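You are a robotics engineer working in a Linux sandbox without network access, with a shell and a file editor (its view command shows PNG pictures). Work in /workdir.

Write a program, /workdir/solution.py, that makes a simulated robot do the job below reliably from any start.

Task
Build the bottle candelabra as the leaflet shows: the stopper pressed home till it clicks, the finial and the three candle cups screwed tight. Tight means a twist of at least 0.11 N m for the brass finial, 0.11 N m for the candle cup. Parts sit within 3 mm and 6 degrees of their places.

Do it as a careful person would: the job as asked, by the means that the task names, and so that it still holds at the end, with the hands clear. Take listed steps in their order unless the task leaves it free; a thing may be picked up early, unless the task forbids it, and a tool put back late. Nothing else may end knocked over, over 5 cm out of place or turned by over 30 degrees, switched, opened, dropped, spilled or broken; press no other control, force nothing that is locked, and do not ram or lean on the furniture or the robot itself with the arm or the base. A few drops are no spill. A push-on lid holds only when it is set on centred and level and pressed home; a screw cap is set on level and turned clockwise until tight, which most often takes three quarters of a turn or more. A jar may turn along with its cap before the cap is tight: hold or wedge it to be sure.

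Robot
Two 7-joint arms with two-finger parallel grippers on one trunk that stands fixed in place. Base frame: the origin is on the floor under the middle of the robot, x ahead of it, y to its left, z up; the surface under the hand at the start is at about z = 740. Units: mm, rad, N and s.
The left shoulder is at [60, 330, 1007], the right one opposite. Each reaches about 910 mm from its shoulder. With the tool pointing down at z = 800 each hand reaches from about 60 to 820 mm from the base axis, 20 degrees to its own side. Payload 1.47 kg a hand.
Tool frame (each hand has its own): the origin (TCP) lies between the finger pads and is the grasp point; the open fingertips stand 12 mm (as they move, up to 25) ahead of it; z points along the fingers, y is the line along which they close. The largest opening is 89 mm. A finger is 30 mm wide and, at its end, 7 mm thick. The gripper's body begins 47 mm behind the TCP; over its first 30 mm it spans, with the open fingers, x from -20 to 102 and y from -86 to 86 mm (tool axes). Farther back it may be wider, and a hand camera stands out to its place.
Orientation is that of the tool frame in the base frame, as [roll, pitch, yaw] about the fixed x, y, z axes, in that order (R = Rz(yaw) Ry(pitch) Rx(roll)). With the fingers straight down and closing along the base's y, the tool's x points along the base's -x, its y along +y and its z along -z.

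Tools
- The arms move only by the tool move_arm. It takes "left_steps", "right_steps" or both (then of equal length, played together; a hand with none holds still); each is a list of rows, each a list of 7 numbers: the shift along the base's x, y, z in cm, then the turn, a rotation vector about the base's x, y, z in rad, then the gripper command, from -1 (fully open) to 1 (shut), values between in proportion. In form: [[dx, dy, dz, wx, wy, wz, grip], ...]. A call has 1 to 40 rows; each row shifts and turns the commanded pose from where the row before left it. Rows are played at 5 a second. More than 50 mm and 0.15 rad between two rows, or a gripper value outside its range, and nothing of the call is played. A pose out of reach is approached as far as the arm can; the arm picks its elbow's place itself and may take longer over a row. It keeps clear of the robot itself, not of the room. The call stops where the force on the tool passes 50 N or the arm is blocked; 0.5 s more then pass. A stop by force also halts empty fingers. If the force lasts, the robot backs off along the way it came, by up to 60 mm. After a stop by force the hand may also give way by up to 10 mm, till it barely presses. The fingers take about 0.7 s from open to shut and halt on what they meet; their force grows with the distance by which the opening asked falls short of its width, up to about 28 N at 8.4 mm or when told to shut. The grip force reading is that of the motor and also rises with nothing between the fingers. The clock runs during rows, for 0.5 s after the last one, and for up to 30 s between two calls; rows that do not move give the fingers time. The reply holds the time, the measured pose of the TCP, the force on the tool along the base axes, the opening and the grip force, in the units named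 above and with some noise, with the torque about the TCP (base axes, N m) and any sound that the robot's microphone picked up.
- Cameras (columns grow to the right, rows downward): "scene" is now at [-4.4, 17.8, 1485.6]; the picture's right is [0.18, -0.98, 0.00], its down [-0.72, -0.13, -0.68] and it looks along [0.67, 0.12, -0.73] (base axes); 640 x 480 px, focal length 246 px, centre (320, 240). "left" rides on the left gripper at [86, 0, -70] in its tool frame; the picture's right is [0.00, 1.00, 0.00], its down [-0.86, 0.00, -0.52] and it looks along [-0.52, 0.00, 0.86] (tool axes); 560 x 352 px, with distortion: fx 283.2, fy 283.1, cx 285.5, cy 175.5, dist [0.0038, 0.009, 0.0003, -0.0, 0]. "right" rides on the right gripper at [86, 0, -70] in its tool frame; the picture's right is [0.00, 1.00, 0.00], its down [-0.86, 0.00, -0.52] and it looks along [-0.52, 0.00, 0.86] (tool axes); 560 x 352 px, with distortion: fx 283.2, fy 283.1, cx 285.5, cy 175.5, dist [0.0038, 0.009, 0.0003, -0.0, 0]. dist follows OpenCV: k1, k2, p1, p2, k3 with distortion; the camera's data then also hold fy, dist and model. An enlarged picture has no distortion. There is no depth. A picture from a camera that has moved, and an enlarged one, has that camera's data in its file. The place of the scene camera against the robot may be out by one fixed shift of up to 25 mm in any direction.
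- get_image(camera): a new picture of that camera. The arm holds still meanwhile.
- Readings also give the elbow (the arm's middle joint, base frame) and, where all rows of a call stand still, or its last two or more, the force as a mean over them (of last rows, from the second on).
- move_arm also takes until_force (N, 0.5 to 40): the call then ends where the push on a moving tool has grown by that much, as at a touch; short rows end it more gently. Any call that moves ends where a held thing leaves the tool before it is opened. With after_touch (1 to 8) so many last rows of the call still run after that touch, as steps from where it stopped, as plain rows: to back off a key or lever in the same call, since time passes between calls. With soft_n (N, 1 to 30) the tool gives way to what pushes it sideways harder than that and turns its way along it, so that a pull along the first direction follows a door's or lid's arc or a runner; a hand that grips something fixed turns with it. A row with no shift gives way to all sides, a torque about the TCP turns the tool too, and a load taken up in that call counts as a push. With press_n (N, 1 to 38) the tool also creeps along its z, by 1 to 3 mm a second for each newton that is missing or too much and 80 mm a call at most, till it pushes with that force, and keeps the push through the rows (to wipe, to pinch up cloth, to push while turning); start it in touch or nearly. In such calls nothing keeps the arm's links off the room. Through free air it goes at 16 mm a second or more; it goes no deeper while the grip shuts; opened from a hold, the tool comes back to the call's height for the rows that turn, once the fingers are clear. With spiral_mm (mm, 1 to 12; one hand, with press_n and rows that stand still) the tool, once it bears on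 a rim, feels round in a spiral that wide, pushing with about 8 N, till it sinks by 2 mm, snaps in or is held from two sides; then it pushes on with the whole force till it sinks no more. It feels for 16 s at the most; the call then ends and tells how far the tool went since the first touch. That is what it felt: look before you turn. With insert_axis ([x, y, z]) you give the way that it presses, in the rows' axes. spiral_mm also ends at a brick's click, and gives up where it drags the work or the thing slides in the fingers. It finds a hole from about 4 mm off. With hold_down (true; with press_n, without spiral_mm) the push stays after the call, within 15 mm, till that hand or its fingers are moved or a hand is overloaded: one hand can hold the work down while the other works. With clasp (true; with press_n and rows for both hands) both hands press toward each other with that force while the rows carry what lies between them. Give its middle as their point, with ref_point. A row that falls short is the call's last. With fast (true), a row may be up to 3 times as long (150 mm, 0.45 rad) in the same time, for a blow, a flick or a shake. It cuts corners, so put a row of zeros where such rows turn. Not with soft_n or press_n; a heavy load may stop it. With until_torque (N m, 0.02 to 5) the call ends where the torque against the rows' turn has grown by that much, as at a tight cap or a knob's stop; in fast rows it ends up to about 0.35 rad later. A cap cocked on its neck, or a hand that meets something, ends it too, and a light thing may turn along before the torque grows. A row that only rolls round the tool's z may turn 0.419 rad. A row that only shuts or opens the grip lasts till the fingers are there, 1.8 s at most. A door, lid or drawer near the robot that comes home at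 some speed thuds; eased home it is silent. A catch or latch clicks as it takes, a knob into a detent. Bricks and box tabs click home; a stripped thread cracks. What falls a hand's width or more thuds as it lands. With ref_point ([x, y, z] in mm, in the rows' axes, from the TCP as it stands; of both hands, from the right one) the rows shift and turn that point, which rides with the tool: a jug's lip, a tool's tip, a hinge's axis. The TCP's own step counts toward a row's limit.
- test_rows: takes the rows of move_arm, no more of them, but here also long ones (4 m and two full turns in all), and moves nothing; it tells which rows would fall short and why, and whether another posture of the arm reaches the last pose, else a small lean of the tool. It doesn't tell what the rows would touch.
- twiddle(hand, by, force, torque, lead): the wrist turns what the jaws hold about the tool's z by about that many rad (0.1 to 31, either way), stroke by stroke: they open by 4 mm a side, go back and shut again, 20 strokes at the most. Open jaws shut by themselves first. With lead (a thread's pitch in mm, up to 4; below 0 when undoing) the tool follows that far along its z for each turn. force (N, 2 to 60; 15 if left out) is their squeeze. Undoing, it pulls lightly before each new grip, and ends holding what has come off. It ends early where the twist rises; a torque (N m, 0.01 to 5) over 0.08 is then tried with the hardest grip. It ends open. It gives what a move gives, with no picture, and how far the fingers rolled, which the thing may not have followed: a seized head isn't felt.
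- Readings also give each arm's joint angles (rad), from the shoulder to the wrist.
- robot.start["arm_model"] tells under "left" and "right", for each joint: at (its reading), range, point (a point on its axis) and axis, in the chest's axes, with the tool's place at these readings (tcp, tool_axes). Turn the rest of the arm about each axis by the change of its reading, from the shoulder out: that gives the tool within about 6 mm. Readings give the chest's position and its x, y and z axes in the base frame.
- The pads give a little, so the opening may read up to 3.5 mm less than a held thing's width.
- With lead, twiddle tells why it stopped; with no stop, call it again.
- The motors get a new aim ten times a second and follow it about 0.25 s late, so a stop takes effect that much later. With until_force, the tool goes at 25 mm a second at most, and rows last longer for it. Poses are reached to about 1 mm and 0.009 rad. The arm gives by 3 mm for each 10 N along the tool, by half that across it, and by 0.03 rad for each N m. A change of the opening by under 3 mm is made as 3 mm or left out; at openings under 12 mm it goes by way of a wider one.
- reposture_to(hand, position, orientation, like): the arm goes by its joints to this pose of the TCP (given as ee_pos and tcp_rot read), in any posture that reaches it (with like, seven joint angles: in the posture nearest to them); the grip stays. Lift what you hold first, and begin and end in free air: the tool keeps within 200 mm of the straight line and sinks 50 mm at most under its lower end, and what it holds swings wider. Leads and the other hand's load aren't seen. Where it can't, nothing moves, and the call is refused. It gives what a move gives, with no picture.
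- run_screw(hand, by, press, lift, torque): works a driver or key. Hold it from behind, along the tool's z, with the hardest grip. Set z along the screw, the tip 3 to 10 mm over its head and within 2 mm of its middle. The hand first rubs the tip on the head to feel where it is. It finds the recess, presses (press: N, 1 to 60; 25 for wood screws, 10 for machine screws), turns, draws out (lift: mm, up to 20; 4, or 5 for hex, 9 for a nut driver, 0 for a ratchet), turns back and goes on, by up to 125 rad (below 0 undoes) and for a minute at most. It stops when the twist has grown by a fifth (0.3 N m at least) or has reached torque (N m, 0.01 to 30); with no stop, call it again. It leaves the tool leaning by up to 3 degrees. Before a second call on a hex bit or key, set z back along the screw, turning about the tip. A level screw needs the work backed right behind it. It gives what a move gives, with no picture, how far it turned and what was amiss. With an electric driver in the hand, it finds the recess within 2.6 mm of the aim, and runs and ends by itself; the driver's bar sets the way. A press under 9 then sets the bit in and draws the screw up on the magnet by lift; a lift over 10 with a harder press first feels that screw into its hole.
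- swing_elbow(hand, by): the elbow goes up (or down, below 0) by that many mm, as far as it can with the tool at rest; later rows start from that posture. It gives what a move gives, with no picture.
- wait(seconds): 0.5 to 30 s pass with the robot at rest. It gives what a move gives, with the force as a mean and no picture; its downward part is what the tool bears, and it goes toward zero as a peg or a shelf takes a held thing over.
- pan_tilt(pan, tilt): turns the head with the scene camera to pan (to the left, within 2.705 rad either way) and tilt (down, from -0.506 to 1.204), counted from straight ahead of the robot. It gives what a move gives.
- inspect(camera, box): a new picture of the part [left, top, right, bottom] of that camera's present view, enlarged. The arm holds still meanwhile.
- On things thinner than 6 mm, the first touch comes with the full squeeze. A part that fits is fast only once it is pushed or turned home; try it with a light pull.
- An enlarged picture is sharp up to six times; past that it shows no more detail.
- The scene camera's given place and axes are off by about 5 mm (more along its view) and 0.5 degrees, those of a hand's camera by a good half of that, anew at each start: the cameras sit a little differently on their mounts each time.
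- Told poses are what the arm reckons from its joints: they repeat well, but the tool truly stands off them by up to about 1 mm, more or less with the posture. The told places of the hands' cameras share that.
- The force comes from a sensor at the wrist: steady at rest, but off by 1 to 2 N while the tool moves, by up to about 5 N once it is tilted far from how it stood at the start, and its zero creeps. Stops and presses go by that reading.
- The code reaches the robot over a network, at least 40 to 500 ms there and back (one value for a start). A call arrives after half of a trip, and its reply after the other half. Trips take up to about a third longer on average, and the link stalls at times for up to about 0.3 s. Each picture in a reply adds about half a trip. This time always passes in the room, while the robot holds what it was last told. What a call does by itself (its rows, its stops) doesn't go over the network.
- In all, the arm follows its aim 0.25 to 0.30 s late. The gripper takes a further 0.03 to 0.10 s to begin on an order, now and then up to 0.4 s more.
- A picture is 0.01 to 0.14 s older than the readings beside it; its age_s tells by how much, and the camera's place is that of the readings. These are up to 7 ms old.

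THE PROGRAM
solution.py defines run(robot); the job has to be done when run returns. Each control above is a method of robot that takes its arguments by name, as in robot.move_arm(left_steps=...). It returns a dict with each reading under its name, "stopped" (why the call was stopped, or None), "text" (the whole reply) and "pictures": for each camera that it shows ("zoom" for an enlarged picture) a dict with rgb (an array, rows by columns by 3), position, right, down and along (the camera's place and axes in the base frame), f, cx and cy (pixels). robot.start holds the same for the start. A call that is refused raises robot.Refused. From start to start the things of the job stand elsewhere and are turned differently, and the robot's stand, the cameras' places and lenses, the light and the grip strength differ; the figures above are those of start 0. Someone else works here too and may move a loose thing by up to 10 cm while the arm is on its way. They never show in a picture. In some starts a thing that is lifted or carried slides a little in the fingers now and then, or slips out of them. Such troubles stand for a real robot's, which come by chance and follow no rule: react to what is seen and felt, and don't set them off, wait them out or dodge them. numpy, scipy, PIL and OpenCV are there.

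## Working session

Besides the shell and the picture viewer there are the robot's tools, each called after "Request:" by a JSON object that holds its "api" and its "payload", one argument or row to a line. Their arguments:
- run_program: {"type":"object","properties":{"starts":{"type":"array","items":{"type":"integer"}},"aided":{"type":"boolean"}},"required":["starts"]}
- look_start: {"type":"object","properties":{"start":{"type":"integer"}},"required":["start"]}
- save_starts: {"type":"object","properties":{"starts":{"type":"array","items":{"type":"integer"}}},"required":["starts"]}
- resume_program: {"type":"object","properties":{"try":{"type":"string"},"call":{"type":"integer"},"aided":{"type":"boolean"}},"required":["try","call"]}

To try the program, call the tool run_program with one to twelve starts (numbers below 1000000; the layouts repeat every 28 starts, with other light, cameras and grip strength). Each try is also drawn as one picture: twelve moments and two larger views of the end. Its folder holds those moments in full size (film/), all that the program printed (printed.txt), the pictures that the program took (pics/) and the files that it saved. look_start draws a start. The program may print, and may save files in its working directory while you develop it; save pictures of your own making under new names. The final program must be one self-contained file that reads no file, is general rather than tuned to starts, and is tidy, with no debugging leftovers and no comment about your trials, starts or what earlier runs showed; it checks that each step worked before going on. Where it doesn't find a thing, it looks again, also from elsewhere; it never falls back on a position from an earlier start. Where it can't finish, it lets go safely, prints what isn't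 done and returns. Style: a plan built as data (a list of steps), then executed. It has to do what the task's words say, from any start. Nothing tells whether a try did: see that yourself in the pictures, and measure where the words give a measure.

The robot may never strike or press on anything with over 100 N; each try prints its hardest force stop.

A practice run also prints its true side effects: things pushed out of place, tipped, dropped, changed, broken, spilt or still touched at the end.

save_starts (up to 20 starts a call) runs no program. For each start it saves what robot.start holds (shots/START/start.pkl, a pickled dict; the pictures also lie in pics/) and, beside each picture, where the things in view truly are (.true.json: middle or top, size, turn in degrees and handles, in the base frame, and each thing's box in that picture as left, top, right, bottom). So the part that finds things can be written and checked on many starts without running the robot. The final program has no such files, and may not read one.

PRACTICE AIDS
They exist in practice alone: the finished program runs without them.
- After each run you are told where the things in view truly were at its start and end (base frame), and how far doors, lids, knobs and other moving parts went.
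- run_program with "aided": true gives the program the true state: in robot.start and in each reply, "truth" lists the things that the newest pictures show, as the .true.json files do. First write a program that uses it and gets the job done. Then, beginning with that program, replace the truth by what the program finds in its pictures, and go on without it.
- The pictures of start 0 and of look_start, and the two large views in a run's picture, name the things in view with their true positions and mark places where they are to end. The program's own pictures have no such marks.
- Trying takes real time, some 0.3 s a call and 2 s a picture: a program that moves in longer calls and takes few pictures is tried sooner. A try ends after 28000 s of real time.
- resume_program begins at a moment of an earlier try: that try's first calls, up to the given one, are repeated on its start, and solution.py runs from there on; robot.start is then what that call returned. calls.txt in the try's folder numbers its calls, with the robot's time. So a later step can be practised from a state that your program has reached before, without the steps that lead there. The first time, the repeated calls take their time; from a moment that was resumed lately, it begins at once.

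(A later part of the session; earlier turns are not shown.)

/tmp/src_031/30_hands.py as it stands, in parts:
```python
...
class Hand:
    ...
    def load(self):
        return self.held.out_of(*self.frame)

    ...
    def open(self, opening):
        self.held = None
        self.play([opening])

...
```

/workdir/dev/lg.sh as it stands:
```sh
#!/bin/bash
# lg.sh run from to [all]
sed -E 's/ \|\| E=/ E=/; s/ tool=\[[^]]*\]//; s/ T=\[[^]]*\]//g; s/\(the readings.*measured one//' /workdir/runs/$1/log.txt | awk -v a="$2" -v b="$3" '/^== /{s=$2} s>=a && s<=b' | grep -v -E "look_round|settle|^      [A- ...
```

View /workdir/runs/031_start3/film/05_383s.png

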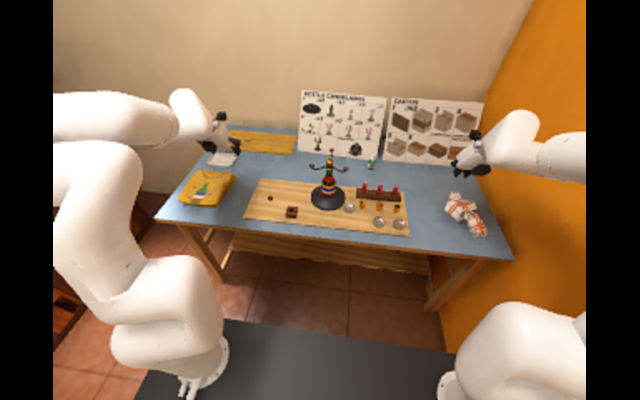

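View /tmp/m.png

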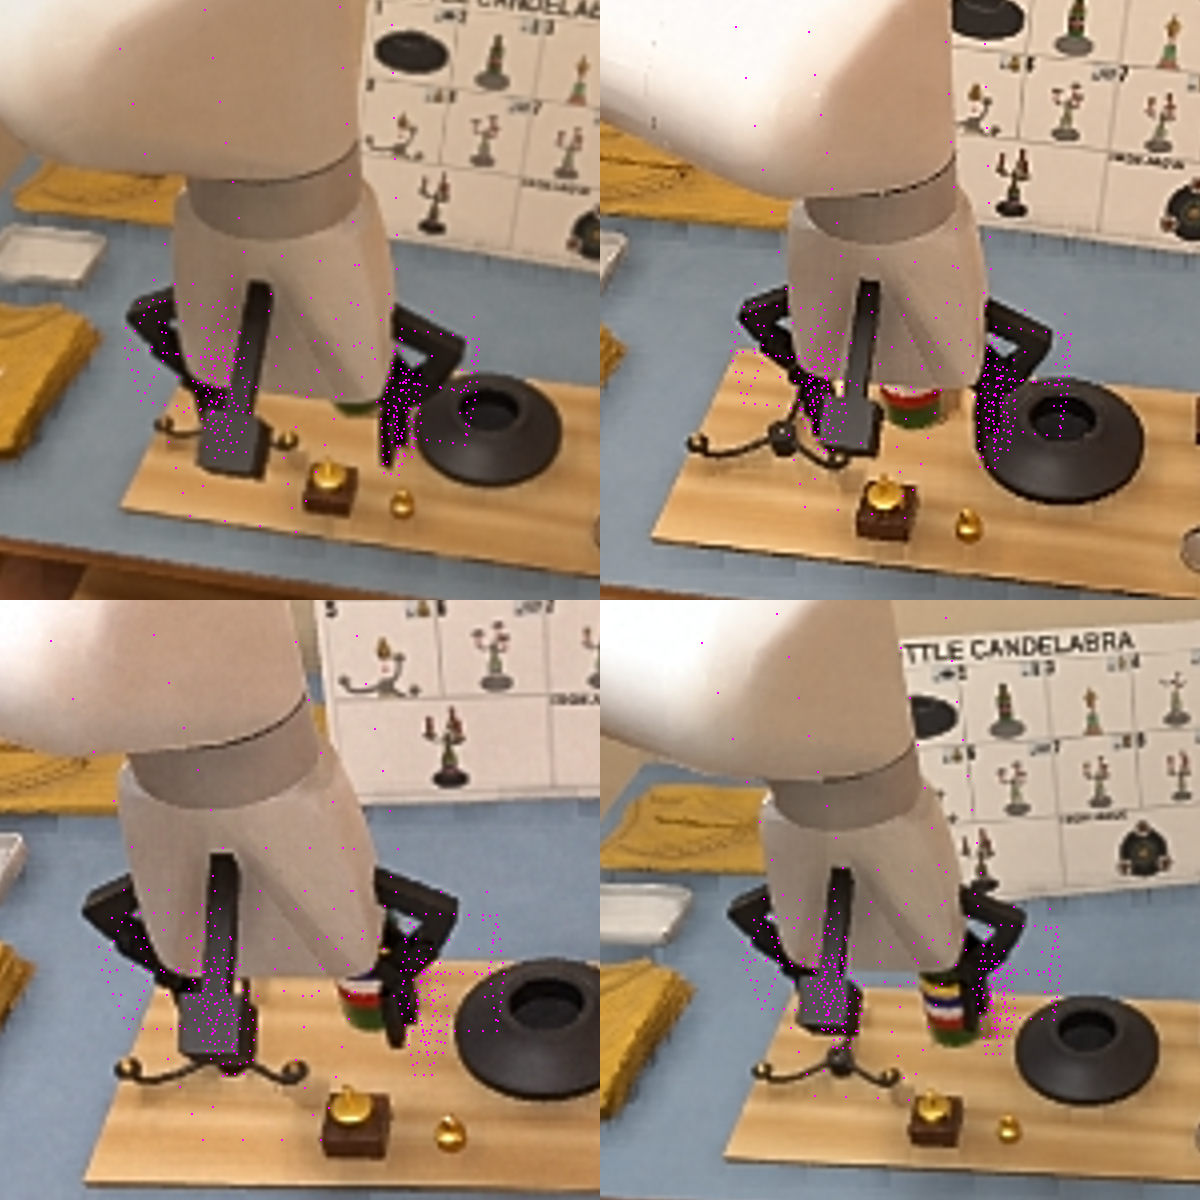

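```bash
cd /workdir && for r in runs/0{17,18,19,20,21,22,23,24,25,26,27,28,29}_*; do grep -H -B2 -E "MISHAP.*(slip|left the)" $r/log.txt 2>/dev/null | cut -c1-260; done | head -30; echo; for r in runs/0{17,18,19,20,21,22,23,24,25,26,27,28,29}_*; do echo "$r $(grep -c '^==' $r/log.txt) $(grep MISHAP $r/log.txt | cut -c10-50 | tr '\n' ';' | cut -c1-200)"; done 2>/dev/null | awk '$2>8'
```

```text
runs/024_start1 10  the bottle is not where it was seen; something is in the way to the pan; something is in the way to the pan; the pan does not go onto its place;
runs/024_start10 10  the pan is not where it was seen; the pan does not go onto its place; the pan does not go onto its place;
runs/024_start9 10  something is in the way to the pan; something is in the way to the pan; something is in the way to the pan;
runs/026_start1 14  the fingers missed the cup; the right hand did not get there: stoppe; the right hand did not get there: stoppe; the fingers missed the cup; the right hand did not get there: stoppe; the fingers misse
runs/026_start10 14  the fingers missed the cup; the right hand did not get there: stoppe; the fingers missed the cup; the fingers missed the cup; the right hand did not get there: stoppe; the right hand did not get ther
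runs/026_start7 12  the pan is not where it was seen; the right hand did not get there: stoppe; the pan is not where it was seen;
runs/026_start9 14  the fingers missed the cup; the fingers missed the cup; the fingers missed the cup;
runs/028_start1 23  the pan is not where it was seen;
runs/028_start10 23  the fingers missed the cup; the right hand did not get there: stoppe; the right hand did not get there: stoppe; the candle does not sit on its place;
runs/028_start7 23  the fingers missed the cup; the right hand did not get there: stoppe; the right hand did not get there: stoppe; the right hand did not get there: stoppe; the fingers missed the cup;
runs/028_start9 23  the fingers missed the cup; the right hand did not get there: stoppe; the cup is not where it was seen;
runs/029_start2 23 
runs/029_start5 23 
runs/029_start6 23 
runs/029_start8 21  the candle does not sit on its place; the candle does not sit on its place; the candle does not go onto its place; the candle does not go onto its place; the right hand did not get there: out of; the
```

```bash
cd /workdir && W=215 dev/lg.sh 031_start0 11 11 | grep -v -E "\] _play [lr]1 " | sed -E 's/ stops so far.*//' | head -75
```

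```text
== 11 set pan 3 on its stud (call 252, t 666)
#253 [680] _play r25 p=[653.7 -57.0 824.1] e=[0.3 -0.5 0.2] az=55.5/55 t=67.9 F=[1.3 -1.0 -0.4] w=59.2  
#254 [682] swing_elbow right p=[653.6 -57.4 824.6]
   L44 pick_up PAN m=0.94 p=[662.5 -43.4 758.5] d=[0.2 0.2 -1.0] lean=179.9 yaw=180.0 | true [662 -43] z[749 760] yaw 103.0 tilt 180
#258 [688] _play r11 p=[654.7 -55.2 775.9] e=[1.1 1.1 3.1] az=55.5/55 t=67.7 F=[0.4 -0.8 3.8] w=59.2  
   MISHAP something is in the way to the pan
#259 [693] _play r15 p=[681.0 -399.3 960.1] e=[1.0 0.7 0.1] az=0.2/0 t=25.0 F=[0.8 0.8 -0.7] w=59.2  
#260 [694] swing_elbow right p=[680.7 -399.4 959.6]
#262 [701] _play r15 p=[656.6 13.8 1089.3] e=[-0.2 0.8 -0.5] az=62.6/62 t=42.0 F=[0.9 -0.8 -0.9] w=88.7  
   L45 look_over BRACKET m=0.91 p=[685.4 68.1 918.7] d=[-0.1 0.2 -2.1] lean=0.1 yaw=-0.3 | true [685 69] z[920 958] yaw -90.0 tilt 0
#264 [710] _play r13 p=[679.8 -399.8 959.3] e=[-0.2 0.2 -0.7] az=0.3/0 t=25.1 F=[0.6 0.9 -0.9] w=88.7  
#276 [758] _play r12 p=[626.4 -93.2 834.5] e=[0.8 1.6 1.2] az=55.3/55 t=42.3 F=[0.9 -0.5 -1.3] w=88.7  
#277 [760] swing_elbow right p=[625.9 -93.3 835.6]
   L46 look_over PAN m=0.97 p=[662.9 -44.1 759.1] d=[2.2 -0.3 10.7] lean=179.8 yaw=179.9 | true [662 -43] z[749 760] yaw 103.0 tilt 180
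   SURVEY (S16) cpu 39
      CUP m=1.00 p=[646.8 -145.6 748.7] lean=0 yaw=-0 | true [647 -145] z[749 782] yaw 0.0 tilt 0
      CUP m=1.00 p=[646.0 -76.9 748.8] lean=0 yaw=-0 | true [646 -76] z[749 782] yaw 0.0 tilt 0
      CANDLE m=1.00 p=[724.5 -210.7 748.6] lean=0 yaw=0 | true [725 -210] z[749 819] yaw 0.0 tilt 0
      PAN m=0.97 p=[662.9 -44.1 759.5] lean=180 yaw=180 | true [662 -43] z[749 760] yaw 103.0 tilt 180
#279 [772] _play r20 p=[666.2 -46.9 932.2] e=[3.3 -2.8 107.9] az=25.6/25 t=1.0 F=[0.1 -0.5 3.8] w=60.5 row 17 (right hand): the force on the tool passed its limit at 50 N (the readin
   MISHAP the right hand did not get there: stopped in row 17 (right hand): the force on the tool passed its limit at 50 N 
#280 [776] _play r16 p=[679.4 -401.0 956.4] e=[-0.6 -1.0 -3.6] az=-0.3/0 t=24.7 F=[0.7 0.6 -1.1] w=59.2 
#282 [784] _play r17 p=[623.7 65.9 1089.6] e=[0.2 0.5 -0.2] az=2.5/2 t=42.0 F=[0.7 0.9 -1.2] w=88.7 
   L47 look_over BRACKET m=0.89 p=[686.1 69.1 918.7] d=[0.7 1.0 -2.1] lean=0.1 yaw=0.5 | true [685 71] z[920 958] yaw -89.0 tilt 0
#284 [793] _play r15 p=[679.9 -399.6 959.9] e=[-0.1 0.4 -0.1] az=-0.1/0 t=25.3 F=[0.7 0.7 -1.0] w=88.7 
#296 [843] _play r13 p=[598.5 -40.8 966.8] e=[0.2 -0.6 -0.9] az=-4.5/-5 t=41.8 F=[0.9 1.3 -0.7] w=88.7 
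   L48 look_over PAN m=0.89 p=[662.9 -44.8 758.7] d=[2.7 0.5 10.1] lean=178.7 yaw=179.9 | true [662 -43] z[749 760] yaw 103.0 tilt 180
   SURVEY (S20) cpu 34
      CUP m=1.00 p=[646.5 -146.4 748.5] lean=0 yaw=-0 | true [647 -145] z[749 782] yaw 0.0 tilt 0
      CANDLE m=1.00 p=[723.0 -211.2 748.5] lean=0 yaw=-0 | true [725 -210] z[749 819] yaw 0.0 tilt 0
      PAN m=0.89 p=[662.9 -44.8 759.9] lean=179 yaw=180 | true [662 -43] z[749 760] yaw 103.0 tilt 180
#298 [856] _play r16 p=[659.5 -47.3 828.5] e=[0.2 -0.7 -0.4] az=25.3/25 t=42.0 F=[0.9 0.0 -1.0] w=58.8 
   L49 pick_up PAN m=0.98 p=[662.7 -44.3 758.5] d=[-0.2 0.5 -1.5] lean=179.2 yaw=179.8 | true [662 -43] z[749 760] yaw 103.0 tilt 180
#304 [864] _play r10 p=[658.8 -45.4 777.2] e=[-0.2 0.7 -0.2] az=25.3/25 t=42.1 F=[1.2 0.5 -0.9] w=58.8 
   L50 pick_up PAN m=0.98 p=[662.5 -43.9 758.3] d=[-0.2 0.4 -0.1] lean=179.6 yaw=179.7 | true [662 -43] z[749 760] yaw 103.0 tilt 180
#307 [868] _play r4 p=[659.1 -46.1 827.8] e=[0.1 0.0 0.4] az=25.0/25 t=42.2 F=[1.1 0.5 -0.8] w=46.9 
   L51 fetch PAN m=1.00 p=[662.5 -44.7 807.7] d=[0.1 -0.1 0.0] lean=179.3 yaw=179.7 | true [662 -44] z[798 809] yaw 103.0 tilt 180
#309 [876] _play r22 p=[557.7 -236.9 806.2] e=[0.2 0.1 0.7] az=-50.2/-50 t=43.1 F=[0.8 1.5 -0.4] w=46.9 
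#310 [879] _play r13 p=[558.2 -237.0 779.8] e=[0.7 -0.0 0.3] az=-50.2/-50 t=43.1 F=[0.3 1.7 -0.2] w=46.9 
#312 [887] _play r24 p=[546.1 -234.8 824.1] e=[0.1 0.1 0.0] az=-20.2/-20 t=68.2 F=[1.2 1.5 -0.2] w=70.7 
#313 [890] swing_elbow right p=[546.1 -234.5 824.8]
   L52 pick_up PAN m=0.94 p=[560.7 -239.5 759.7] d=[0.0 0.6 -0.0] lean=179.6 yaw=104.5 | true [560 -239] z[749 760] yaw 28.0 tilt 180
#319 [898] _play r11 p=[545.8 -234.8 773.8] e=[-0.2 -0.5 -0.3] az=-19.7/-20 t=67.9 F=[1.2 1.7 -0.1] w=70.7 
   L53 pick_up PAN m=0.96 p=[561.0 -239.7 759.5] d=[0.3 -0.2 -0.2] lean=179.7 yaw=104.5 | true [560 -239] z[749 760] yaw 28.0 tilt 180
#322 [903] _play r4 p=[545.6 -234.8 823.5] e=[-0.4 -0.5 -0.6] az=-19.8/-20 t=67.8 F=[1.2 1.8 -0.6] w=47.3 
   L54 fetch PAN m=0.98 p=[560.7 -240.3 809.1] d=[-0.0 -0.6 -0.1] lean=179.7 yaw=104.4 | true [560 -239] z[799 810] yaw 28.0 tilt 180
#324 [917] _play r37 p=[567.0 -261.0 810.6] e=[-0.8 -0.1 -0.3] az=-69.7/-70 t=-32.7 F=[-0.1 -1.7 -0.6] w=47.3 
#325 [919] swing_elbow right p=[567.7 -260.8 810.8]
#326 [923] _play r13 p=[567.8 -260.8 784.7] e=[-0.0 0.1 -0.2] az=-69.7/-70 t=-32.3 F=[0.2 -1.2 -0.6] w=46.9 
#328 [929] _play r19 p=[557.0 -232.2 830.8] e=[0.2 -0.4 0.0] az=-69.5/-69 t=68.4 F=[1.0 1.5 1.2] w=72.1 
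#329 [931] swing_elbow right p=[557.1 -232.3 831.3]
   L55 pick_up PAN m=0.08 FAIL p=[557.2 -246.8 771.5] d=[-4.6 -1.8 0.1] lean=79.5 yaw=5.4 | true [568 -265] z[737 769] yaw 71.0 tilt 22
   MISHAP the pan is not where it was seen
   STEP FAILED
#331 [937] _play r13 p=[679.8 -399.6 959.2] e=[-0.2 0.4 -0.8] az=0.0/0 t=25.0 F=[0.4 0.5 -0.7] w=72.1 
```

```bash
cd /workdir && grep -l -i -E "left the tool|slipped" runs/*/log.txt runs/*/printed.txt runs/*/calls.txt 2>/dev/null | tr '\n' ' '; echo; grep -i -B1 -E "left the tool" runs/0[012]*/log.txt runs/0[012]*/printed.txt 2>/dev/null | cut -c1-250 | head -20
```

```text
runs/021_start6/log.txt runs/030_start11/log.txt runs/030_start12/log.txt runs/030_start3/log.txt runs/030_start4/log.txt runs/031_start0/log.txt runs/031_start11/log.txt runs/031_start3/log.txt runs/031_start4/log.txt runs/020_start5/printed.txt runs/030_start11/printed.txt runs/030_start12/printed.txt runs/030_start3/printed.txt runs/030_start4/printed.txt runs/031_start0/printed.txt runs/031_start11/printed.txt runs/031_start3/printed.txt runs/031_start4/printed.txt 
runs/021_start6/log.txt-[173.9] by r p=[ 641.5 -218.4  841.2] e=[-0.1 -0.3 -0.1] w=26.0  | candle cup [647.0, -215.0, 815.0] d=[  5.5   3.4 -26.2] yaw=0.0 tilt=0
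runs/021_start6/log.txt:[175.5] to r p=[ 641.3 -218.6  983.1] e=[0. 0. 0.] w=0.0 stopped in row 4 (right hand): the held thing left the tool; the commanded pose is now the measured one heard: thud
--
runs/020_start5/printed.txt-      H small banded bottle [710.0, 210.0, 824.0] d [  0.5  -0.1 -82.4] yaw 0.0 tilt 0 [749.0, 899.0]
runs/020_start5/printed.txt:[66.2] by l p=[709.4 210.4 931.7] e=[0. 0. 0.] az=-59.9 t=0.0 F=[ 0.3 -0.3  0. ] T=[0.06, 0.05, 0.01] w=0.0 gf=22.7 stopped in row 3 (left hand): the held thing left the tool; the commanded pose i 
```

```bash
cd /workdir && W=200 dev/lg.sh 031_start4 9 22 | grep -E "^==|MISHAP|DROP|SURVEY|^      |FAIL|L[0-9]+ (pick_up|fetch|look_over (PAN|CUP|CANDLE))" | grep -v -E "^      .* m=1.00 .* lean=0 " | grep -v -E "look_over.*FAIL p=\[[0-9. ]* 9[0-9][0-9]" | sed -E 's/ stops so far.*//; s/ d=\[[^]]*\]//' | head -90
```

```text
== 9 set pan 1 on its stud (call 160, t 355)
   L26 pick_up PAN m=1.00 p=[575.5 -66.1 748.8] lean=0.2 yaw=0.0 | true [575 -65] z[749 760] yaw 0.0 tilt 0
   L27 pick_up PAN m=1.00 p=[575.8 -66.1 748.3] lean=0.2 yaw=0.0 | true [575 -65] z[749 760] yaw 0.0 tilt 0
   DROP after row 6 of 23 at [598.0 -48.8 920.7]
   MISHAP the part slipped out of the fingers
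   L31 look_over PAN m=0.95 p=[599.0 -42.7 748.8] lean=0.2 yaw=0.0 | true [599 -42] z[749 760] yaw -7.0 tilt 0
   SURVEY (S8) cpu 38
   L32 pick_up PAN m=0.98 p=[599.4 -42.4 749.0] lean=0.2 yaw=0.0 | true [599 -42] z[749 760] yaw -7.0 tilt 0
   L33 pick_up PAN m=1.00 p=[599.2 -42.1 748.6] lean=0.1 yaw=0.0 | true [599 -42] z[749 760] yaw -7.0 tilt 0
== 10 set pan 2 on its stud (call 217, t 486)
   L37 pick_up PAN m=1.00 p=[575.7 -143.9 748.7] lean=0.2 yaw=0.0 | true [575 -143] z[749 760] yaw 0.0 tilt 0
   L38 pick_up PAN m=0.99 p=[575.6 -143.8 747.8] lean=0.2 yaw=0.0 | true [575 -143] z[749 760] yaw 0.0 tilt 0
== 11 set pan 3 on its stud (call 238, t 514)
   L42 pick_up PAN m=0.99 p=[575.7 -221.9 749.5] lean=0.2 yaw=-0.0 | true [575 -221] z[749 760] yaw 0.0 tilt 0
   L43 pick_up PAN m=1.00 p=[575.7 -222.2 748.9] lean=0.2 yaw=-0.0 | true [575 -221] z[749 760] yaw 0.0 tilt 0
   DROP after row 14 of 15 at [618.1 -12.2 1000.0]
   MISHAP the part slipped out of the fingers
   L47 look_over PAN m=0.99 p=[630.3 -15.3 759.7] lean=179.7 yaw=-180.0 | true [630 -14] z[749 760] yaw -126.0 tilt 180
   SURVEY (S12) cpu 43
      PAN m=0.99 p=[630.3 -15.3 759.6] lean=180 yaw=-180 | true [630 -14] z[749 760] yaw -126.0 tilt 180
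   L48 pick_up PAN m=0.99 p=[630.8 -15.4 759.5] lean=179.8 yaw=180.0 | true [630 -14] z[749 760] yaw -126.0 tilt 180
   L49 pick_up PAN m=0.98 p=[630.5 -15.7 759.3] lean=179.9 yaw=180.0 | true [630 -14] z[749 760] yaw -126.0 tilt 180
   L50 fetch PAN m=0.95 p=[630.4 -15.0 809.4] lean=179.9 yaw=179.9 | true [629 -14] z[799 810] yaw -126.0 tilt 180
   L51 pick_up PAN m=0.12 FAIL p=[558.8 -245.4 772.1] lean=79.5 yaw=-0.5 | true [570 -265] z[739 766] yaw -91.0 tilt 20
   MISHAP the pan is not where it was seen
   L55 look_over PAN m=0.98 p=[569.5 -264.1 747.5] lean=20.1 yaw=-1.6 | true [570 -265] z[739 766] yaw -91.0 tilt 20
   SURVEY (S16) cpu 37
      PAN m=0.98 p=[569.5 -264.1 747.2] lean=20 yaw=-2 | true [570 -265] z[739 766] yaw -91.0 tilt 20
   L56 pick_up PAN m=0.96 p=[570.0 -264.1 747.6] lean=20.1 yaw=-1.4 | true [570 -265] z[739 766] yaw -91.0 tilt 20
   L57 pick_up PAN m=0.98 p=[570.1 -264.3 747.4] lean=20.1 yaw=-1.8 | true [570 -265] z[739 766] yaw -91.0 tilt 20
   MISHAP the fingers missed the pan
   STEP FAILED
== 12 start cup 1 on its thread (call 326, t 772)
   L58 look_over PAN m=0.94 p=[561.0 -287.0 740.1] lean=0.1 yaw=0.1 | true [561 -286] z[740 751] yaw -100.0 tilt 0
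   SURVEY (S20) cpu 32
   L59 pick_up CUP m=0.95 p=[647.6 -75.7 748.7] lean=0.0 yaw=0.0 | true [647 -75] z[749 782] yaw 0.0 tilt 0
   L60 pick_up CUP m=0.94 p=[647.5 -76.1 748.1] lean=0.1 yaw=0.0 | true [647 -75] z[749 782] yaw 0.0 tilt 0
   DROP after row 1 of 17 at [644.5 -80.0 814.2]
   MISHAP the part slipped out of the fingers
   L64 look_over PAN m=0.94 p=[561.2 -286.8 739.9] lean=0.3 yaw=0.1 | true [561 -286] z[740 751] yaw -100.0 tilt 0
   SURVEY (S24) cpu 33
   L65 pick_up CUP m=0.95 p=[648.3 -75.3 748.3] lean=0.0 yaw=0.0 | true [648 -75] z[749 782] yaw 4.0 tilt 0
   L66 pick_up CUP m=0.94 p=[648.2 -75.3 748.1] lean=0.1 yaw=0.0 | true [648 -75] z[749 782] yaw 4.0 tilt 0
== 14 start cup 2 on its thread (call 404, t 953)
   L71 pick_up CUP m=0.97 p=[647.5 -145.8 748.7] lean=0.0 yaw=0.0 | true [647 -145] z[749 782] yaw 0.0 tilt 0
   L72 pick_up CUP m=0.96 p=[647.8 -145.8 748.7] lean=0.1 yaw=0.0 | true [647 -145] z[749 782] yaw 0.0 tilt 0
== 16 start cup 3 on its thread (call 445, t 1008)
   L77 pick_up CUP m=0.98 p=[647.6 -216.2 748.7] lean=0.1 yaw=0.0 | true [647 -215] z[749 782] yaw 0.0 tilt 0
   L78 pick_up CUP m=0.94 p=[647.7 -216.5 748.2] lean=0.1 yaw=0.0 | true [647 -215] z[749 782] yaw 0.0 tilt 0
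   DROP after row 16 of 17 at [632.3 -27.4 1013.2]
   MISHAP the part slipped out of the fingers
   L82 look_over PAN m=0.94 p=[561.0 -286.7 739.9] lean=0.2 yaw=0.3 | true [561 -286] z[740 751] yaw -100.0 tilt 0
   L83 look_over CUP m=0.73 p=[623.7 -4.9 758.9] lean=89.4 yaw=115.7 | true [613 9] z[749 775] yaw 36.0 tilt 90
   SURVEY (S28) cpu 75
      CUP m=0.73 p=[623.7 -4.9 761.7] lean=89 yaw=116 | true [613 9] z[749 775] yaw 36.0 tilt 90
   MISHAP the cup cannot be got at
   L87 look_over PAN m=0.63 p=[557.9 -285.0 753.3] lean=151.4 yaw=-176.1 | true [561 -286] z[740 751] yaw -100.0 tilt 0
   L88 look_over CUP m=0.79 p=[622.3 -5.5 764.4] lean=92.4 yaw=-51.3 | true [613 9] z[749 775] yaw 36.0 tilt 90
   L89 look_over PAN m=0.62 p=[544.6 569.5 770.1] lean=76.2 yaw=1.0 | true [648 131] z[949 960] yaw 3.0 tilt 0
   L90 look_over PAN m=0.62 p=[557.9 -284.7 753.3] lean=150.6 yaw=-176.9 | true [561 -286] z[740 751] yaw -100.0 tilt 0
   L91 look_over PAN m=0.82 p=[723.3 -61.4 769.8] lean=89.9 yaw=52.4 | true [756 70] z[949 960] yaw 27.0 tilt 0
   SURVEY (S32) cpu 131
      CUP m=0.79 p=[622.3 -5.5 763.4] lean=92 yaw=-51 | true [613 9] z[749 775] yaw 36.0 tilt 90
      PAN m=0.82 p=[723.3 -61.4 772.5] lean=90 yaw=52 | true [756 70] z[949 960] yaw 27.0 tilt 0
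   MISHAP the cup cannot be got at
   STEP FAILED
== 18 square the bracket for the candles (call 523, t 1286)
== 19 stand candle 1 in its cup (call 525, t 1290)
   L93 look_over PAN m=0.95 p=[561.2 -286.9 740.4] lean=0.2 yaw=0.1 | true [561 -286] z[740 751] yaw -100.0 tilt 0
   L94 look_over CUP m=0.63 p=[624.0 -5.3 759.5] lean=89.9 yaw=85.0 | true [613 9] z[749 775] yaw 36.0 tilt 90
   L95 look_over CUP m=0.55 FAIL p=[671.2 -226.6 765.5] lean=85.9 yaw=-121.9 | true [613 9] z[749 775] yaw 36.0 tilt 90
   L96 look_over CUP m=0.24 FAIL p=[726.3 523.9 756.5] lean=74.5 yaw=-28.5 | true [648 131] z[955 988] yaw -19.0 tilt 0
   L97 look_over CUP m=0.56 FAIL p=[570.2 -226.4 766.5] lean=85.9 yaw=-122.6 | true [613 9] z[749 775] yaw 36.0 tilt 90
   L98 look_over CUP m=0.25 FAIL p=[605.3 19.1 796.4] lean=170.3 yaw=-179.7 | true [613 9] z[749 775] yaw 36.0 tilt 90
   L99 look_over CUP m=0.25 FAIL p=[977.5 305.9 768.7] lean=169.4 yaw=179.8 | true [757 70] z[955 988] yaw -59.0 tilt 0
   L100 look_over CUP m=0.65 p=[624.1 -5.1 759.2] lean=89.8 yaw=96.6 | true [613 9] z[749 775] yaw 36.0 tilt 90
   L101 look_over CUP m=0.40 FAIL p=[978.2 332.0 762.0] lean=84.4 yaw=-90.0 | true [757 70] z[955 988] yaw -59.0 tilt 0
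   L102 look_over CUP m=0.24 FAIL p=[722.3 -252.6 775.6] lean=178.5 yaw=-180.0 | true [613 9] z[749 775] yaw 36.0 tilt 90
   L103 look_over CUP m=0.10 FAIL p=[592.0 42.2 794.2] lean=177.1 yaw=-179.8 | true [613 9] z[749 775] yaw 36.0 tilt 90
   L104 look_over CUP m=0.65 p=[624.0 -5.3 759.5] lean=90.0 yaw=54.2 | true [613 9] z[749 775] yaw 36.0 tilt 90
   L105 look_over CUP m=0.54 FAIL p=[672.0 -227.2 756.5] lean=85.8 yaw=-89.9 | true [613 9] z[749 775] yaw 36.0 tilt 90
   L106 look_over CUP m=0.37 FAIL p=[477.7 437.8 777.0] lean=95.6 yaw=-10.9 | true [648 131] z[955 988] yaw -19.0 tilt 0
   L107 look_over CUP m=0.50 FAIL p=[441.1 -29.4 754.1] lean=75.6 yaw=-0.0 | true [613 9] z[749 775] yaw 36.0 tilt 90
   SURVEY (S44) cpu 235
   L108 pick_up CANDLE m=0.96 p=[725.7 -80.2 748.9] lean=0.2 yaw=-0.0 | true [725 -80] z[749 819] yaw 0.0 tilt 0
   L109 pick_up CANDLE m=0.93 p=[725.7 -80.7 748.6] lean=0.2 yaw=-0.0 | true [725 -80] z[749 819] yaw 0.0 tilt 0
   DROP after row 2 of 16 at [723.5 -85.2 857.2]
   MISHAP the part slipped out of the fingers
   L113 look_over PAN m=0.95 p=[561.1 -286.8 739.9] lean=0.2 yaw=-0.0 | true [561 -286] z[740 751] yaw -100.0 tilt 0
   L114 look_over CUP m=0.71 p=[623.8 -5.2 758.6] lean=89.7 yaw=108.9 | true [613 9] z[749 775] yaw 36.0 tilt 90
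```

```bash
cd /workdir && W=200 dev/lg.sh 031_start11 9 22 | grep -E "^==|MISHAP|DROP|SURVEY|^      |FAIL|L[0-9]+ (pick_up|fetch|look_over (PAN|CUP|CANDLE))" | grep -v -E "^      .* m=1.00 .* lean=0 " | grep -v -E "look_over.*FAIL" | sed -E 's/ stops so far.*//; s/ d=\[[^]]*\]//' | head -70;  W=200 dev/lg.sh 031_start0 16 16 | grep -E "^==|MISHAP|DROP|SURVEY|L[0-9]+ |thread|descend" | sed -E 's/ stops so far.*//; s/ d=\[[^]]*\]//' | head -40; cat /tmp/ed.py
```

```text
== 9 set pan 1 on its stud (call 154, t 352)
   L25 pick_up PAN m=1.00 p=[575.3 -64.7 748.9] lean=0.4 yaw=-0.0 | true [575 -65] z[749 760] yaw 0.0 tilt 0
   L26 pick_up PAN m=0.99 p=[575.1 -64.5 749.0] lean=0.4 yaw=-0.0 | true [575 -65] z[749 760] yaw 0.0 tilt 0
   DROP after row 15 of 23 at [677.1 12.3 1001.2]
   MISHAP the part slipped out of the fingers
   L30 look_over PAN m=0.96 p=[642.5 -22.9 749.6] lean=0.6 yaw=0.0 | true [642 -23] z[749 760] yaw -21.0 tilt 0
   SURVEY (S8) cpu 38
      CUP m=1.00 p=[648.1 -146.5 748.7] lean=1 yaw=-0 | true [647 -145] z[749 782] yaw 0.0 tilt 0
   L31 pick_up PAN m=0.99 p=[642.4 -22.9 749.1] lean=0.5 yaw=0.0 | true [642 -23] z[749 760] yaw -21.0 tilt 0
   L32 pick_up PAN m=1.00 p=[642.3 -22.5 749.1] lean=0.5 yaw=0.0 | true [642 -23] z[749 760] yaw -21.0 tilt 0
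== 10 set pan 2 on its stud (call 213, t 495)
   L36 pick_up PAN m=1.00 p=[575.2 -142.8 748.7] lean=0.5 yaw=0.0 | true [575 -143] z[749 760] yaw 0.0 tilt 0
   L37 pick_up PAN m=1.00 p=[574.9 -142.8 748.9] lean=0.5 yaw=0.0 | true [575 -143] z[749 760] yaw 0.0 tilt 0
== 11 set pan 3 on its stud (call 228, t 526)
   L41 pick_up PAN m=1.00 p=[575.2 -220.8 748.8] lean=0.3 yaw=0.0 | true [575 -221] z[749 760] yaw 0.0 tilt 0
   L42 pick_up PAN m=1.00 p=[575.1 -220.8 748.9] lean=0.3 yaw=0.0 | true [575 -221] z[749 760] yaw 0.0 tilt 0
   DROP after row 5 of 15 at [583.6 -163.6 872.9]
   MISHAP the part slipped out of the fingers
   L46 look_over PAN m=0.95 p=[587.5 -154.8 749.2] lean=0.5 yaw=0.0 | true [587 -155] z[749 760] yaw 7.0 tilt 0
   SURVEY (S12) cpu 34
   L47 pick_up PAN m=0.11 FAIL p=[586.7 -158.1 754.4] lean=0.5 yaw=0.0 | true [566 -82] z[749 760] yaw 12.0 tilt 0
   MISHAP the pan is not where it was seen
   L51 look_over PAN m=0.95 p=[566.2 -82.6 749.8] lean=0.6 yaw=0.1 | true [566 -82] z[749 760] yaw 12.0 tilt 0
   SURVEY (S16) cpu 38
   L52 pick_up PAN m=0.99 p=[566.3 -82.6 748.9] lean=0.6 yaw=0.1 | true [566 -82] z[749 760] yaw 12.0 tilt 0
   L53 pick_up PAN m=0.99 p=[566.1 -82.4 749.2] lean=0.5 yaw=0.1 | true [566 -82] z[749 760] yaw 12.0 tilt 0
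== 12 start cup 1 on its thread (call 309, t 733)
   L57 pick_up CUP m=0.99 p=[647.3 -74.8 748.8] lean=0.4 yaw=0.1 | true [647 -75] z[749 782] yaw 0.0 tilt 0
   L58 pick_up CUP m=0.98 p=[647.3 -74.7 748.8] lean=0.4 yaw=0.1 | true [647 -75] z[749 782] yaw 0.0 tilt 0
   DROP after row 13 of 19 at [713.6 2.6 1008.0]
   MISHAP the part slipped out of the fingers
   L62 look_over CUP m=0.74 p=[812.9 -110.4 753.4] lean=91.0 yaw=-177.6 | true [826 -121] z[738 768] yaw -128.0 tilt 90
   SURVEY (S20) cpu 60
      CUP m=0.74 p=[812.9 -110.4 754.0] lean=91 yaw=-178 | true [826 -121] z[738 768] yaw -128.0 tilt 90
   L63 pick_up CUP m=0.95 p=[647.4 -144.8 748.6] lean=0.4 yaw=0.0 | true [647 -145] z[749 782] yaw 0.0 tilt 0
   L64 pick_up CUP m=0.95 p=[647.4 -144.8 748.7] lean=0.5 yaw=0.0 | true [647 -145] z[749 782] yaw 0.0 tilt 0
== 14 start cup 2 on its thread (call 373, t 878)
   L69 pick_up CUP m=0.95 p=[647.8 -214.8 748.6] lean=0.5 yaw=0.1 | true [647 -215] z[749 782] yaw 0.0 tilt 0
   L70 pick_up CUP m=0.94 p=[647.5 -214.4 748.6] lean=0.5 yaw=0.1 | true [647 -215] z[749 782] yaw 0.0 tilt 0
== 16 start cup 3 on its thread (call 414, t 943)
   MISHAP the cup cannot be got at
   L79 look_over CUP m=0.72 p=[813.5 -109.9 750.7] lean=89.6 yaw=-50.1 | true [826 -121] z[738 768] yaw -128.0 tilt 90
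   SURVEY (S24) cpu 66
      CUP m=0.72 p=[813.5 -109.9 753.2] lean=90 yaw=-50 | true [826 -121] z[738 768] yaw -128.0 tilt 90
   MISHAP the cup cannot be got at
   L82 look_over CUP m=0.80 p=[814.1 -111.2 751.2] lean=89.1 yaw=-48.7 | true [826 -121] z[738 768] yaw -128.0 tilt 90
   SURVEY (S28) cpu 74
      CUP m=0.80 p=[814.1 -111.2 752.9] lean=89 yaw=-49 | true [826 -121] z[738 768] yaw -128.0 tilt 90
   MISHAP the cup cannot be got at
   STEP FAILED
== 18 square the bracket for the candles (call 473, t 1160)
== 19 stand candle 1 in its cup (call 475, t 1165)
   L84 look_over CUP m=0.72 p=[813.5 -110.3 751.1] lean=89.5 yaw=-41.5 | true [826 -121] z[738 768] yaw -128.0 tilt 90
   SURVEY (S32) cpu 64
      CUP m=0.72 p=[813.5 -110.3 753.1] lean=90 yaw=-41 | true [826 -121] z[738 768] yaw -128.0 tilt 90
   L85 pick_up CANDLE m=0.92 p=[725.5 -79.8 749.0] lean=0.4 yaw=0.0 | true [725 -80] z[749 819] yaw 0.0 tilt 0
   L86 pick_up CANDLE m=0.92 p=[725.3 -79.6 748.6] lean=0.5 yaw=0.0 | true [725 -80] z[749 819] yaw 0.0 tilt 0
   DROP after row 12 of 18 at [724.6 24.5 1038.6]
   MISHAP the part slipped out of the fingers
   L90 look_over CUP m=0.70 p=[814.0 -110.9 750.4] lean=89.7 yaw=-47.4 | true [826 -121] z[738 768] yaw -128.0 tilt 90
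   L91 look_over CANDLE m=0.97 p=[803.3 123.6 747.8] lean=88.4 yaw=-29.9 | true [831 105] z[738 761] yaw 59.0 tilt 90
   SURVEY (S36) cpu 86
      CUP m=0.70 p=[814.0 -110.9 753.2] lean=90 yaw=-47 | true [826 -121] z[738 768] yaw -128.0 tilt 90
      CANDLE m=0.97 p=[803.3 123.6 749.2] lean=88 yaw=-30 | true [831 105] z[738 761] yaw 59.0 tilt 90
   L92 pick_up CANDLE m=0.95 p=[724.0 -144.7 748.4] lean=0.5 yaw=-0.0 | true [725 -145] z[749 819] yaw 0.0 tilt 0
   L93 pick_up CANDLE m=0.92 p=[725.1 -144.8 748.8] lean=0.3 yaw=0.0 | true [725 -145] z[749 819] yaw 0.0 tilt 0
== 20 stand candle 2 in its cup (call 546, t 1358)
   L97 pick_up CANDLE m=0.94 p=[725.9 -210.0 748.6] lean=0.5 yaw=0.1 | true [725 -210] z[749 819] yaw 0.0 tilt 0
   L98 pick_up CANDLE m=0.94 p=[725.6 -209.6 748.4] lean=0.5 yaw=0.1 | true [725 -210] z[749 819] yaw 0.0 tilt 0
== 16 start cup 3 on its thread (call 474, t 1304)
   L80 pick_up CUP m=0.94 p=[647.0 -216.7 747.6] lean=0.3 yaw=0.1 | true [647 -215] z[749 782] yaw 0.0 tilt 0
   L81 pick_up CUP m=0.92 p=[647.0 -216.4 747.3] lean=0.4 yaw=0.1 | true [647 -215] z[749 782] yaw 0.0 tilt 0
   DROP after row 10 of 17 at [637.1 -95.0 950.1]
   MISHAP the part slipped out of the fingers
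   L82 look_over BRACKET m=0.94 p=[686.4 69.0 918.1] lean=0.1 yaw=0.6 | true [686 71] z[920 958] yaw -89.0 tilt 0
   L83 look_over CUP m=0.27 FAIL p=[650.4 7.7 956.6] lean=0.0 yaw=0.6 | true [649 132] z[955 988] yaw -20.0 tilt 0
   L84 look_over CUP m=0.10 FAIL p=[650.2 7.8 957.1] lean=0.0 yaw=0.6 | true [649 132] z[955 988] yaw -20.0 tilt 0
   L85 look_over PAN m=0.68 p=[566.9 -264.2 743.2] lean=17.4 yaw=-1.0 | true [568 -265] z[737 769] yaw 71.0 tilt 21
   L86 look_over CUP m=0.30 FAIL p=[605.1 -116.5 745.9] lean=8.4 yaw=0.0 | true [606 -109] z[745 779] yaw -60.0 tilt 90
   L87 look_over CUP m=0.39 FAIL p=[642.3 313.7 762.9] lean=163.8 yaw=179.0 | true [649 132] z[955 988] yaw -20.0 tilt 0
   L88 look_over CUP m=0.73 p=[620.6 -101.7 761.4] lean=90.1 yaw=31.8 | true [606 -109] z[745 779] yaw -60.0 tilt 90
   SURVEY (S32) cpu 81
   L89 pick_up CUP m=0.74 p=[620.7 -100.3 762.0] lean=90.3 yaw=31.0 | true [606 -109] z[745 779] yaw -60.0 tilt 90
   L90 pick_up CUP m=0.80 p=[620.5 -100.7 762.1] lean=90.2 yaw=31.4 | true [606 -109] z[745 779] yaw -60.0 tilt 90
   L91 fetch CUP m=0.89 p=[620.4 -99.9 809.7] lean=89.8 yaw=-156.7 | true [605 -109] z[794 829] yaw -60.0 tilt 90
   L92 pick_up CUP m=0.98 p=[561.0 -42.2 747.6] lean=0.2 yaw=103.0 | true [560 -41] z[749 782] yaw -99.0 tilt 0
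   L93 pick_up CUP m=0.96 p=[560.8 -42.0 747.6] lean=0.2 yaw=103.0 | true [560 -41] z[749 782] yaw -99.0 tilt 0
   L94 steady BOTTLE m=0.85 p=[686.1 69.7 757.5] lean=0.3 yaw=-0.0 | true [685 69] z[759 909] yaw -3.0 tilt 0
   L95 line_up CUP m=0.94 p=[637.6 -22.7 969.6] lean=0.1 yaw=107.3 | true [637 -22] z[971 1005] yaw -95.0 tilt 0
   L96 line_up STUD m=0.29 FAIL p=[651.4 7.7 918.3] lean=0.3 yaw=0.4 | true [662 3] z[920 958] yaw -80.0 tilt 0
   L97 line_up CUP m=0.93 p=[653.3 -26.1 969.2] lean=0.1 yaw=107.3 | true [652 -25] z[971 1004] yaw -95.0 tilt 0
   L98 line_up STUD m=0.21 FAIL p=[649.7 1.6 920.8] lean=0.5 yaw=0.6 | true [662 3] z[920 958] yaw -80.0 tilt 0
   L99 line_up CUP m=0.94 p=[624.6 -11.9 969.5] lean=0.1 yaw=107.3 | true [624 -11] z[971 1004] yaw -95.0 tilt 0
   L100 line_up STUD m=0.29 FAIL p=[648.4 7.6 920.8] lean=0.3 yaw=0.8 | true [662 3] z[920 958] yaw -80.0 tilt 0
   L101 line_up CUP m=0.93 p=[637.3 -22.7 969.1] lean=0.1 yaw=107.3 | true [637 -22] z[971 1004] yaw -95.0 tilt 0
   L102 line_up STUD m=0.26 FAIL p=[651.0 7.4 924.7] lean=0.2 yaw=0.4 | true [662 3] z[920 958] yaw -80.0 tilt 0
   L103 line_up CUP m=0.92 p=[653.2 -26.1 969.5] lean=0.1 yaw=107.3 | true [653 -25] z[972 1005] yaw -95.0 tilt 0
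   L104 line_up STUD m=0.29 FAIL p=[642.7 8.5 920.8] lean=0.1 yaw=0.5 | true [662 3] z[920 958] yaw -80.0 tilt 0
   L105 line_up CUP m=0.94 p=[624.6 -12.4 969.6] lean=0.1 yaw=107.3 | true [625 -11] z[972 1005] yaw -95.0 tilt 0
   L106 line_up STUD m=0.27 FAIL p=[648.6 7.2 915.9] lean=0.3 yaw=0.7 | true [662 3] z[920 958] yaw -80.0 tilt 0
   L107 line_up CUP m=0.96 p=[636.6 -22.7 969.5] lean=0.1 yaw=107.3 | true [636 -22] z[971 1004] yaw -95.0 tilt 0
   L108 line_up STUD m=0.31 FAIL p=[654.2 12.0 920.8] lean=0.5 yaw=0.5 | true [662 3] z[920 958] yaw -80.0 tilt 0
   L109 line_up CUP m=0.93 p=[653.4 -25.9 969.7] lean=0.1 yaw=107.3 | true [653 -25] z[972 1005] yaw -95.0 tilt 0
   L110 line_up STUD m=0.28 FAIL p=[642.8 8.8 920.8] lean=0.1 yaw=0.6 | true [662 3] z[920 958] yaw -80.0 tilt 0
   MISHAP the cup does not go onto its place
   L111 look_over BRACKET m=0.87 p=[686.2 69.0 918.4] lean=0.0 yaw=9.7 | true [686 71] z[920 958] yaw -80.0 tilt 0
   L112 look_over CUP m=0.10 FAIL p=[661.0 2.2 950.7] lean=0.0 yaw=9.7 | true [757 83] z[955 988] yaw -48.0 tilt 0
   L113 look_over CUP m=0.21 FAIL p=[660.4 1.5 957.4] lean=0.0 yaw=9.7 | true [640 126] z[955 988] yaw -8.0 tilt 0
   L114 look_over CUP m=0.88 p=[559.8 -160.0 747.9] lean=0.3 yaw=0.0 | true [560 -159] z[749 782] yaw -143.0 tilt 0
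H='/workdir/src/30_hands.py'; B='/workdir/src/50_bench.py'; J='/workdir/src/60_job.py'; G='/workdir/src/55_handling.py'; K='/workdir/src/40_kit.py'; P='/workdir/src/70_plan.py'; V='/workdir/src/20_vision.py'
def sub(f,a,b,n=1):
    s=open(f).read(); assert s.count(a)==n,(f,a,s.count(a)); open(f,'w').write(s.replace(a,b))
def between(f,a,b,new):
    s=open(f).read(); i=s.index(a); j=s.index(b,i); open(f,'w').write(s[:i]+new+s[j:])
```

```bash
cd /workdir && W=180 dev/lg.sh 031_start0 16 16 | sed -n '/L82/,/L96/p' | grep -v -E "\] _play [lr]1 " | sed -E 's/ stops so far.*//; s/ d=\[[^]]*\]//' | head -50; cat > /tmp/t3.py <<'E'
import pickle
for k in range(82,97):
    d=pickle.load(open(f'/workdir/runs/031_start0/L/{k}.pkl','rb'))
    print(k,[(x['yaw'],x['centre']) for x in d['truth'] if 'bracket' in x['name']])
E
python3 /tmp/t3.py
```

```text
   L82 look_over BRACKET m=0.94 p=[686.4 69.0 918.1] lean=0.1 yaw=0.6 | true [686 71] z[920 958] yaw -89.0 tilt 0
#494 [1354] _play r5 p=[619.5 -47.4 1047.7] e=[-0.2 -0.2 -0.1] az=59.7/60 t=42.2 F=[0.5 -0.7 -1.1] w=88.7 
#495 [1355] swing_elbow right p=[619.6 -47.3 1047.9]
   L83 look_over CUP m=0.27 FAIL p=[650.4 7.7 956.6] lean=0.0 yaw=0.6 | true [649 132] z[955 988] yaw -20.0 tilt 0
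#497 [1361] _play r11 p=[589.4 6.9 1047.4] e=[0.4 0.2 -0.4] az=-0.6/-0 t=42.0 F=[0.6 1.4 -0.5] w=88.7 
   L84 look_over CUP m=0.10 FAIL p=[650.2 7.8 957.1] lean=0.0 yaw=0.6 | true [649 132] z[955 988] yaw -20.0 tilt 0
#499 [1368] _play r13 p=[680.0 -400.3 959.5] e=[0.0 -0.3 -0.5] az=-0.0/0 t=24.9 F=[0.1 1.0 -0.4] w=88.7 
#511 [1417] _play r8 p=[518.0 -303.6 832.6] e=[0.6 -0.6 -0.8] az=37.1/37 t=41.9 F=[1.0 0.2 -0.9] w=88.7 
   L85 look_over PAN m=0.68 p=[566.9 -264.2 743.2] lean=17.4 yaw=-1.0 | true [568 -265] z[737 769] yaw 71.0 tilt 21
#513 [1421] _play r6 p=[560.5 -164.1 844.5] e=[0.7 -1.1 -0.9] az=51.7/52 t=42.0 F=[0.3 -0.4 -0.8] w=88.7 
#514 [1422] swing_elbow right p=[560.5 -163.9 844.6]
   L86 look_over CUP m=0.30 FAIL p=[605.1 -116.5 745.9] lean=8.4 yaw=0.0 | true [606 -109] z[745 779] yaw -60.0 tilt 90
#516 [1428] _play r10 p=[679.8 -400.0 959.9] e=[-0.2 0.0 -0.1] az=0.0/0 t=25.1 F=[0.3 0.8 -0.3] w=88.7 
#518 [1432] _play l9 p=[581.5 279.2 845.7] e=[-0.3 -0.4 0.1] az=27.7/28 t=42.2 F=[-0.2 0.5 0.1] w=88.4 
#519 [1434] swing_elbow left p=[581.7 279.3 846.2]
   L87 look_over CUP m=0.39 FAIL p=[642.3 313.7 762.9] lean=163.8 yaw=179.0 | true [649 132] z[955 988] yaw -20.0 tilt 0
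#521 [1467] _play l9 p=[679.9 469.9 959.4] e=[-0.1 -0.1 -0.6] az=-0.1/0 t=25.0 F=[-0.4 -0.3 0.0] w=88.4 
#523 [1472] _play r10 p=[567.6 -159.5 836.7] e=[-0.3 -0.1 0.4] az=51.7/52 t=41.8 F=[0.4 -0.2 -0.6] w=88.7 
#524 [1473] swing_elbow right p=[567.9 -159.8 836.9]
   L88 look_over CUP m=0.73 p=[620.6 -101.7 761.4] lean=90.1 yaw=31.8 | true [606 -109] z[745 779] yaw -60.0 tilt 90
   SURVEY (S32) cpu 81
      PAN m=0.68 p=[566.9 -264.2 746.2] lean=17 yaw=-1 | true [568 -265] z[737 769] yaw 71.0 tilt 21
      CUP m=0.73 p=[620.6 -101.7 762.1] lean=90 yaw=32 | true [606 -109] z[745 779] yaw -60.0 tilt 90
#526 [1478] _play r10 p=[680.0 -400.7 959.5] e=[0.0 -0.7 -0.5] az=-0.1/0 t=25.2 F=[0.3 0.8 -0.7] w=88.7 
#528 [1487] _play l26 p=[589.1 -118.9 822.6] e=[0.1 0.8 -0.3] az=29.9/30 t=68.0 F=[-0.1 0.4 0.3] w=50.3 
   L89 pick_up CUP m=0.74 p=[620.7 -100.3 762.0] lean=90.3 yaw=31.0 | true [606 -109] z[745 779] yaw -60.0 tilt 90
#534 [1497] _play l10 p=[589.3 -118.1 773.6] e=[0.2 0.2 0.8] az=29.5/30 t=68.4 F=[0.0 0.4 0.5] w=50.3 
   L90 pick_up CUP m=0.80 p=[620.5 -100.7 762.1] lean=90.2 yaw=31.4 | true [606 -109] z[745 779] yaw -60.0 tilt 90
#537 [1501] _play l4 p=[588.9 -117.6 822.9] e=[-0.2 0.7 0.1] az=29.3/30 t=68.1 F=[0.0 0.4 -0.4] w=25.5 
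   L91 fetch CUP m=0.89 p=[620.4 -99.9 809.7] lean=89.8 yaw=-156.7 | true [605 -109] z[794 829] yaw -60.0 tilt 90
#539 [1515] _play l30 p=[563.4 -52.5 811.3] e=[0.3 0.2 0.5] az=-76.2/-77 t=-21.6 F=[-0.2 0.7 0.0] w=25.5 
#540 [1517] swing_elbow left p=[563.7 -52.3 811.5]
#541 [1520] _play l14 p=[562.7 -52.6 784.4] e=[-0.4 0.1 -0.4] az=-76.7/-77 t=-21.6 F=[-0.2 0.6 -0.4] w=25.5 
#543 [1552] _play l40 p=[679.4 469.9 959.7] e=[-0.6 -0.1 -0.3] az=-0.2/0 t=25.0 F=[0.0 0.0 0.2] w=38.1 
#546 [1559] _play r13 p=[557.1 -44.8 841.3] e=[-0.0 -0.4 0.5] az=60.1/60 t=41.7 F=[0.2 -0.7 -0.8] w=49.6 
#547 [1560] swing_elbow right p=[557.3 -44.6 841.1]
   L92 pick_up CUP m=0.98 p=[561.0 -42.2 747.6] lean=0.2 yaw=103.0 | true [560 -41] z[749 782] yaw -99.0 tilt 0
#553 [1568] _play r10 p=[558.3 -46.5 790.9] e=[-0.1 0.3 0.6] az=60.4/60 t=42.0 F=[0.6 -0.5 -0.6] w=49.6 
   L93 pick_up CUP m=0.96 p=[560.8 -42.0 747.6] lean=0.2 yaw=103.0 | true [560 -41] z[749 782] yaw -99.0 tilt 0
#556 [1574] _play r10 p=[634.5 -27.6 1013.3] e=[-0.8 0.0 0.3] az=64.5/65 t=42.0 F=[0.5 -0.7 -1.1] w=25.5 
#557 [1579] _play l14 p=[559.6 69.0 848.7] e=[0.2 0.5 -0.3] az=0.5/1 t=75.1 F=[-0.1 0.3 0.1] w=88.7 
   L94 steady BOTTLE m=0.85 p=[686.1 69.7 757.5] lean=0.3 yaw=-0.0 | true [685 69] z[759 909] yaw -3.0 tilt 0
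#559 [1583] _play l7 p=[684.0 69.6 812.7] e=[0.6 -0.1 0.2] az=0.6/1 t=75.1 F=[-0.3 0.2 -0.3] w=88.7 
   L95 line_up CUP m=0.94 p=[637.6 -22.7 969.6] lean=0.1 yaw=107.3 | true [637 -22] z[971 1005] yaw -95.0 tilt 0
   L96 line_up STUD m=0.29 FAIL p=[651.4 7.7 918.3] lean=0.3 yaw=0.4 | true [662 3] z[920 958] yaw -80.0 tilt 0
82 [(-89.0, [704.0, 71.0, 939.0])]
83 [(-89.0, [704.0, 71.0, 939.0])]
84 [(-89.0, [704.0, 71.0, 939.0])]
85 [(-89.0, [704.0, 71.0, 939.0])]
86 [(-89.0, [704.0, 71.0, 939.0])]
87 [(-89.0, [704.0, 71.0, 939.0])]
88 [(-89.0, [704.0, 71.0, 939.0])]
89 [(-81.0, [703.0, 73.0, 939.0])]
90 [(-81.0, [703.0, 73.0, 939.0])]
91 [(-81.0, [703.0, 73.0, 939.0])]
92 [(-81.0, [703.0, 73.0, 939.0])]
93 [(-81.0, [703.0, 73.0, 939.0])]
94 [(-81.0, [703.0, 73.0, 939.0])]
95 [(-80.0, [704.0, 74.0, 939.0])]
96 [(-80.0, [704.0, 74.0, 939.0])]
```

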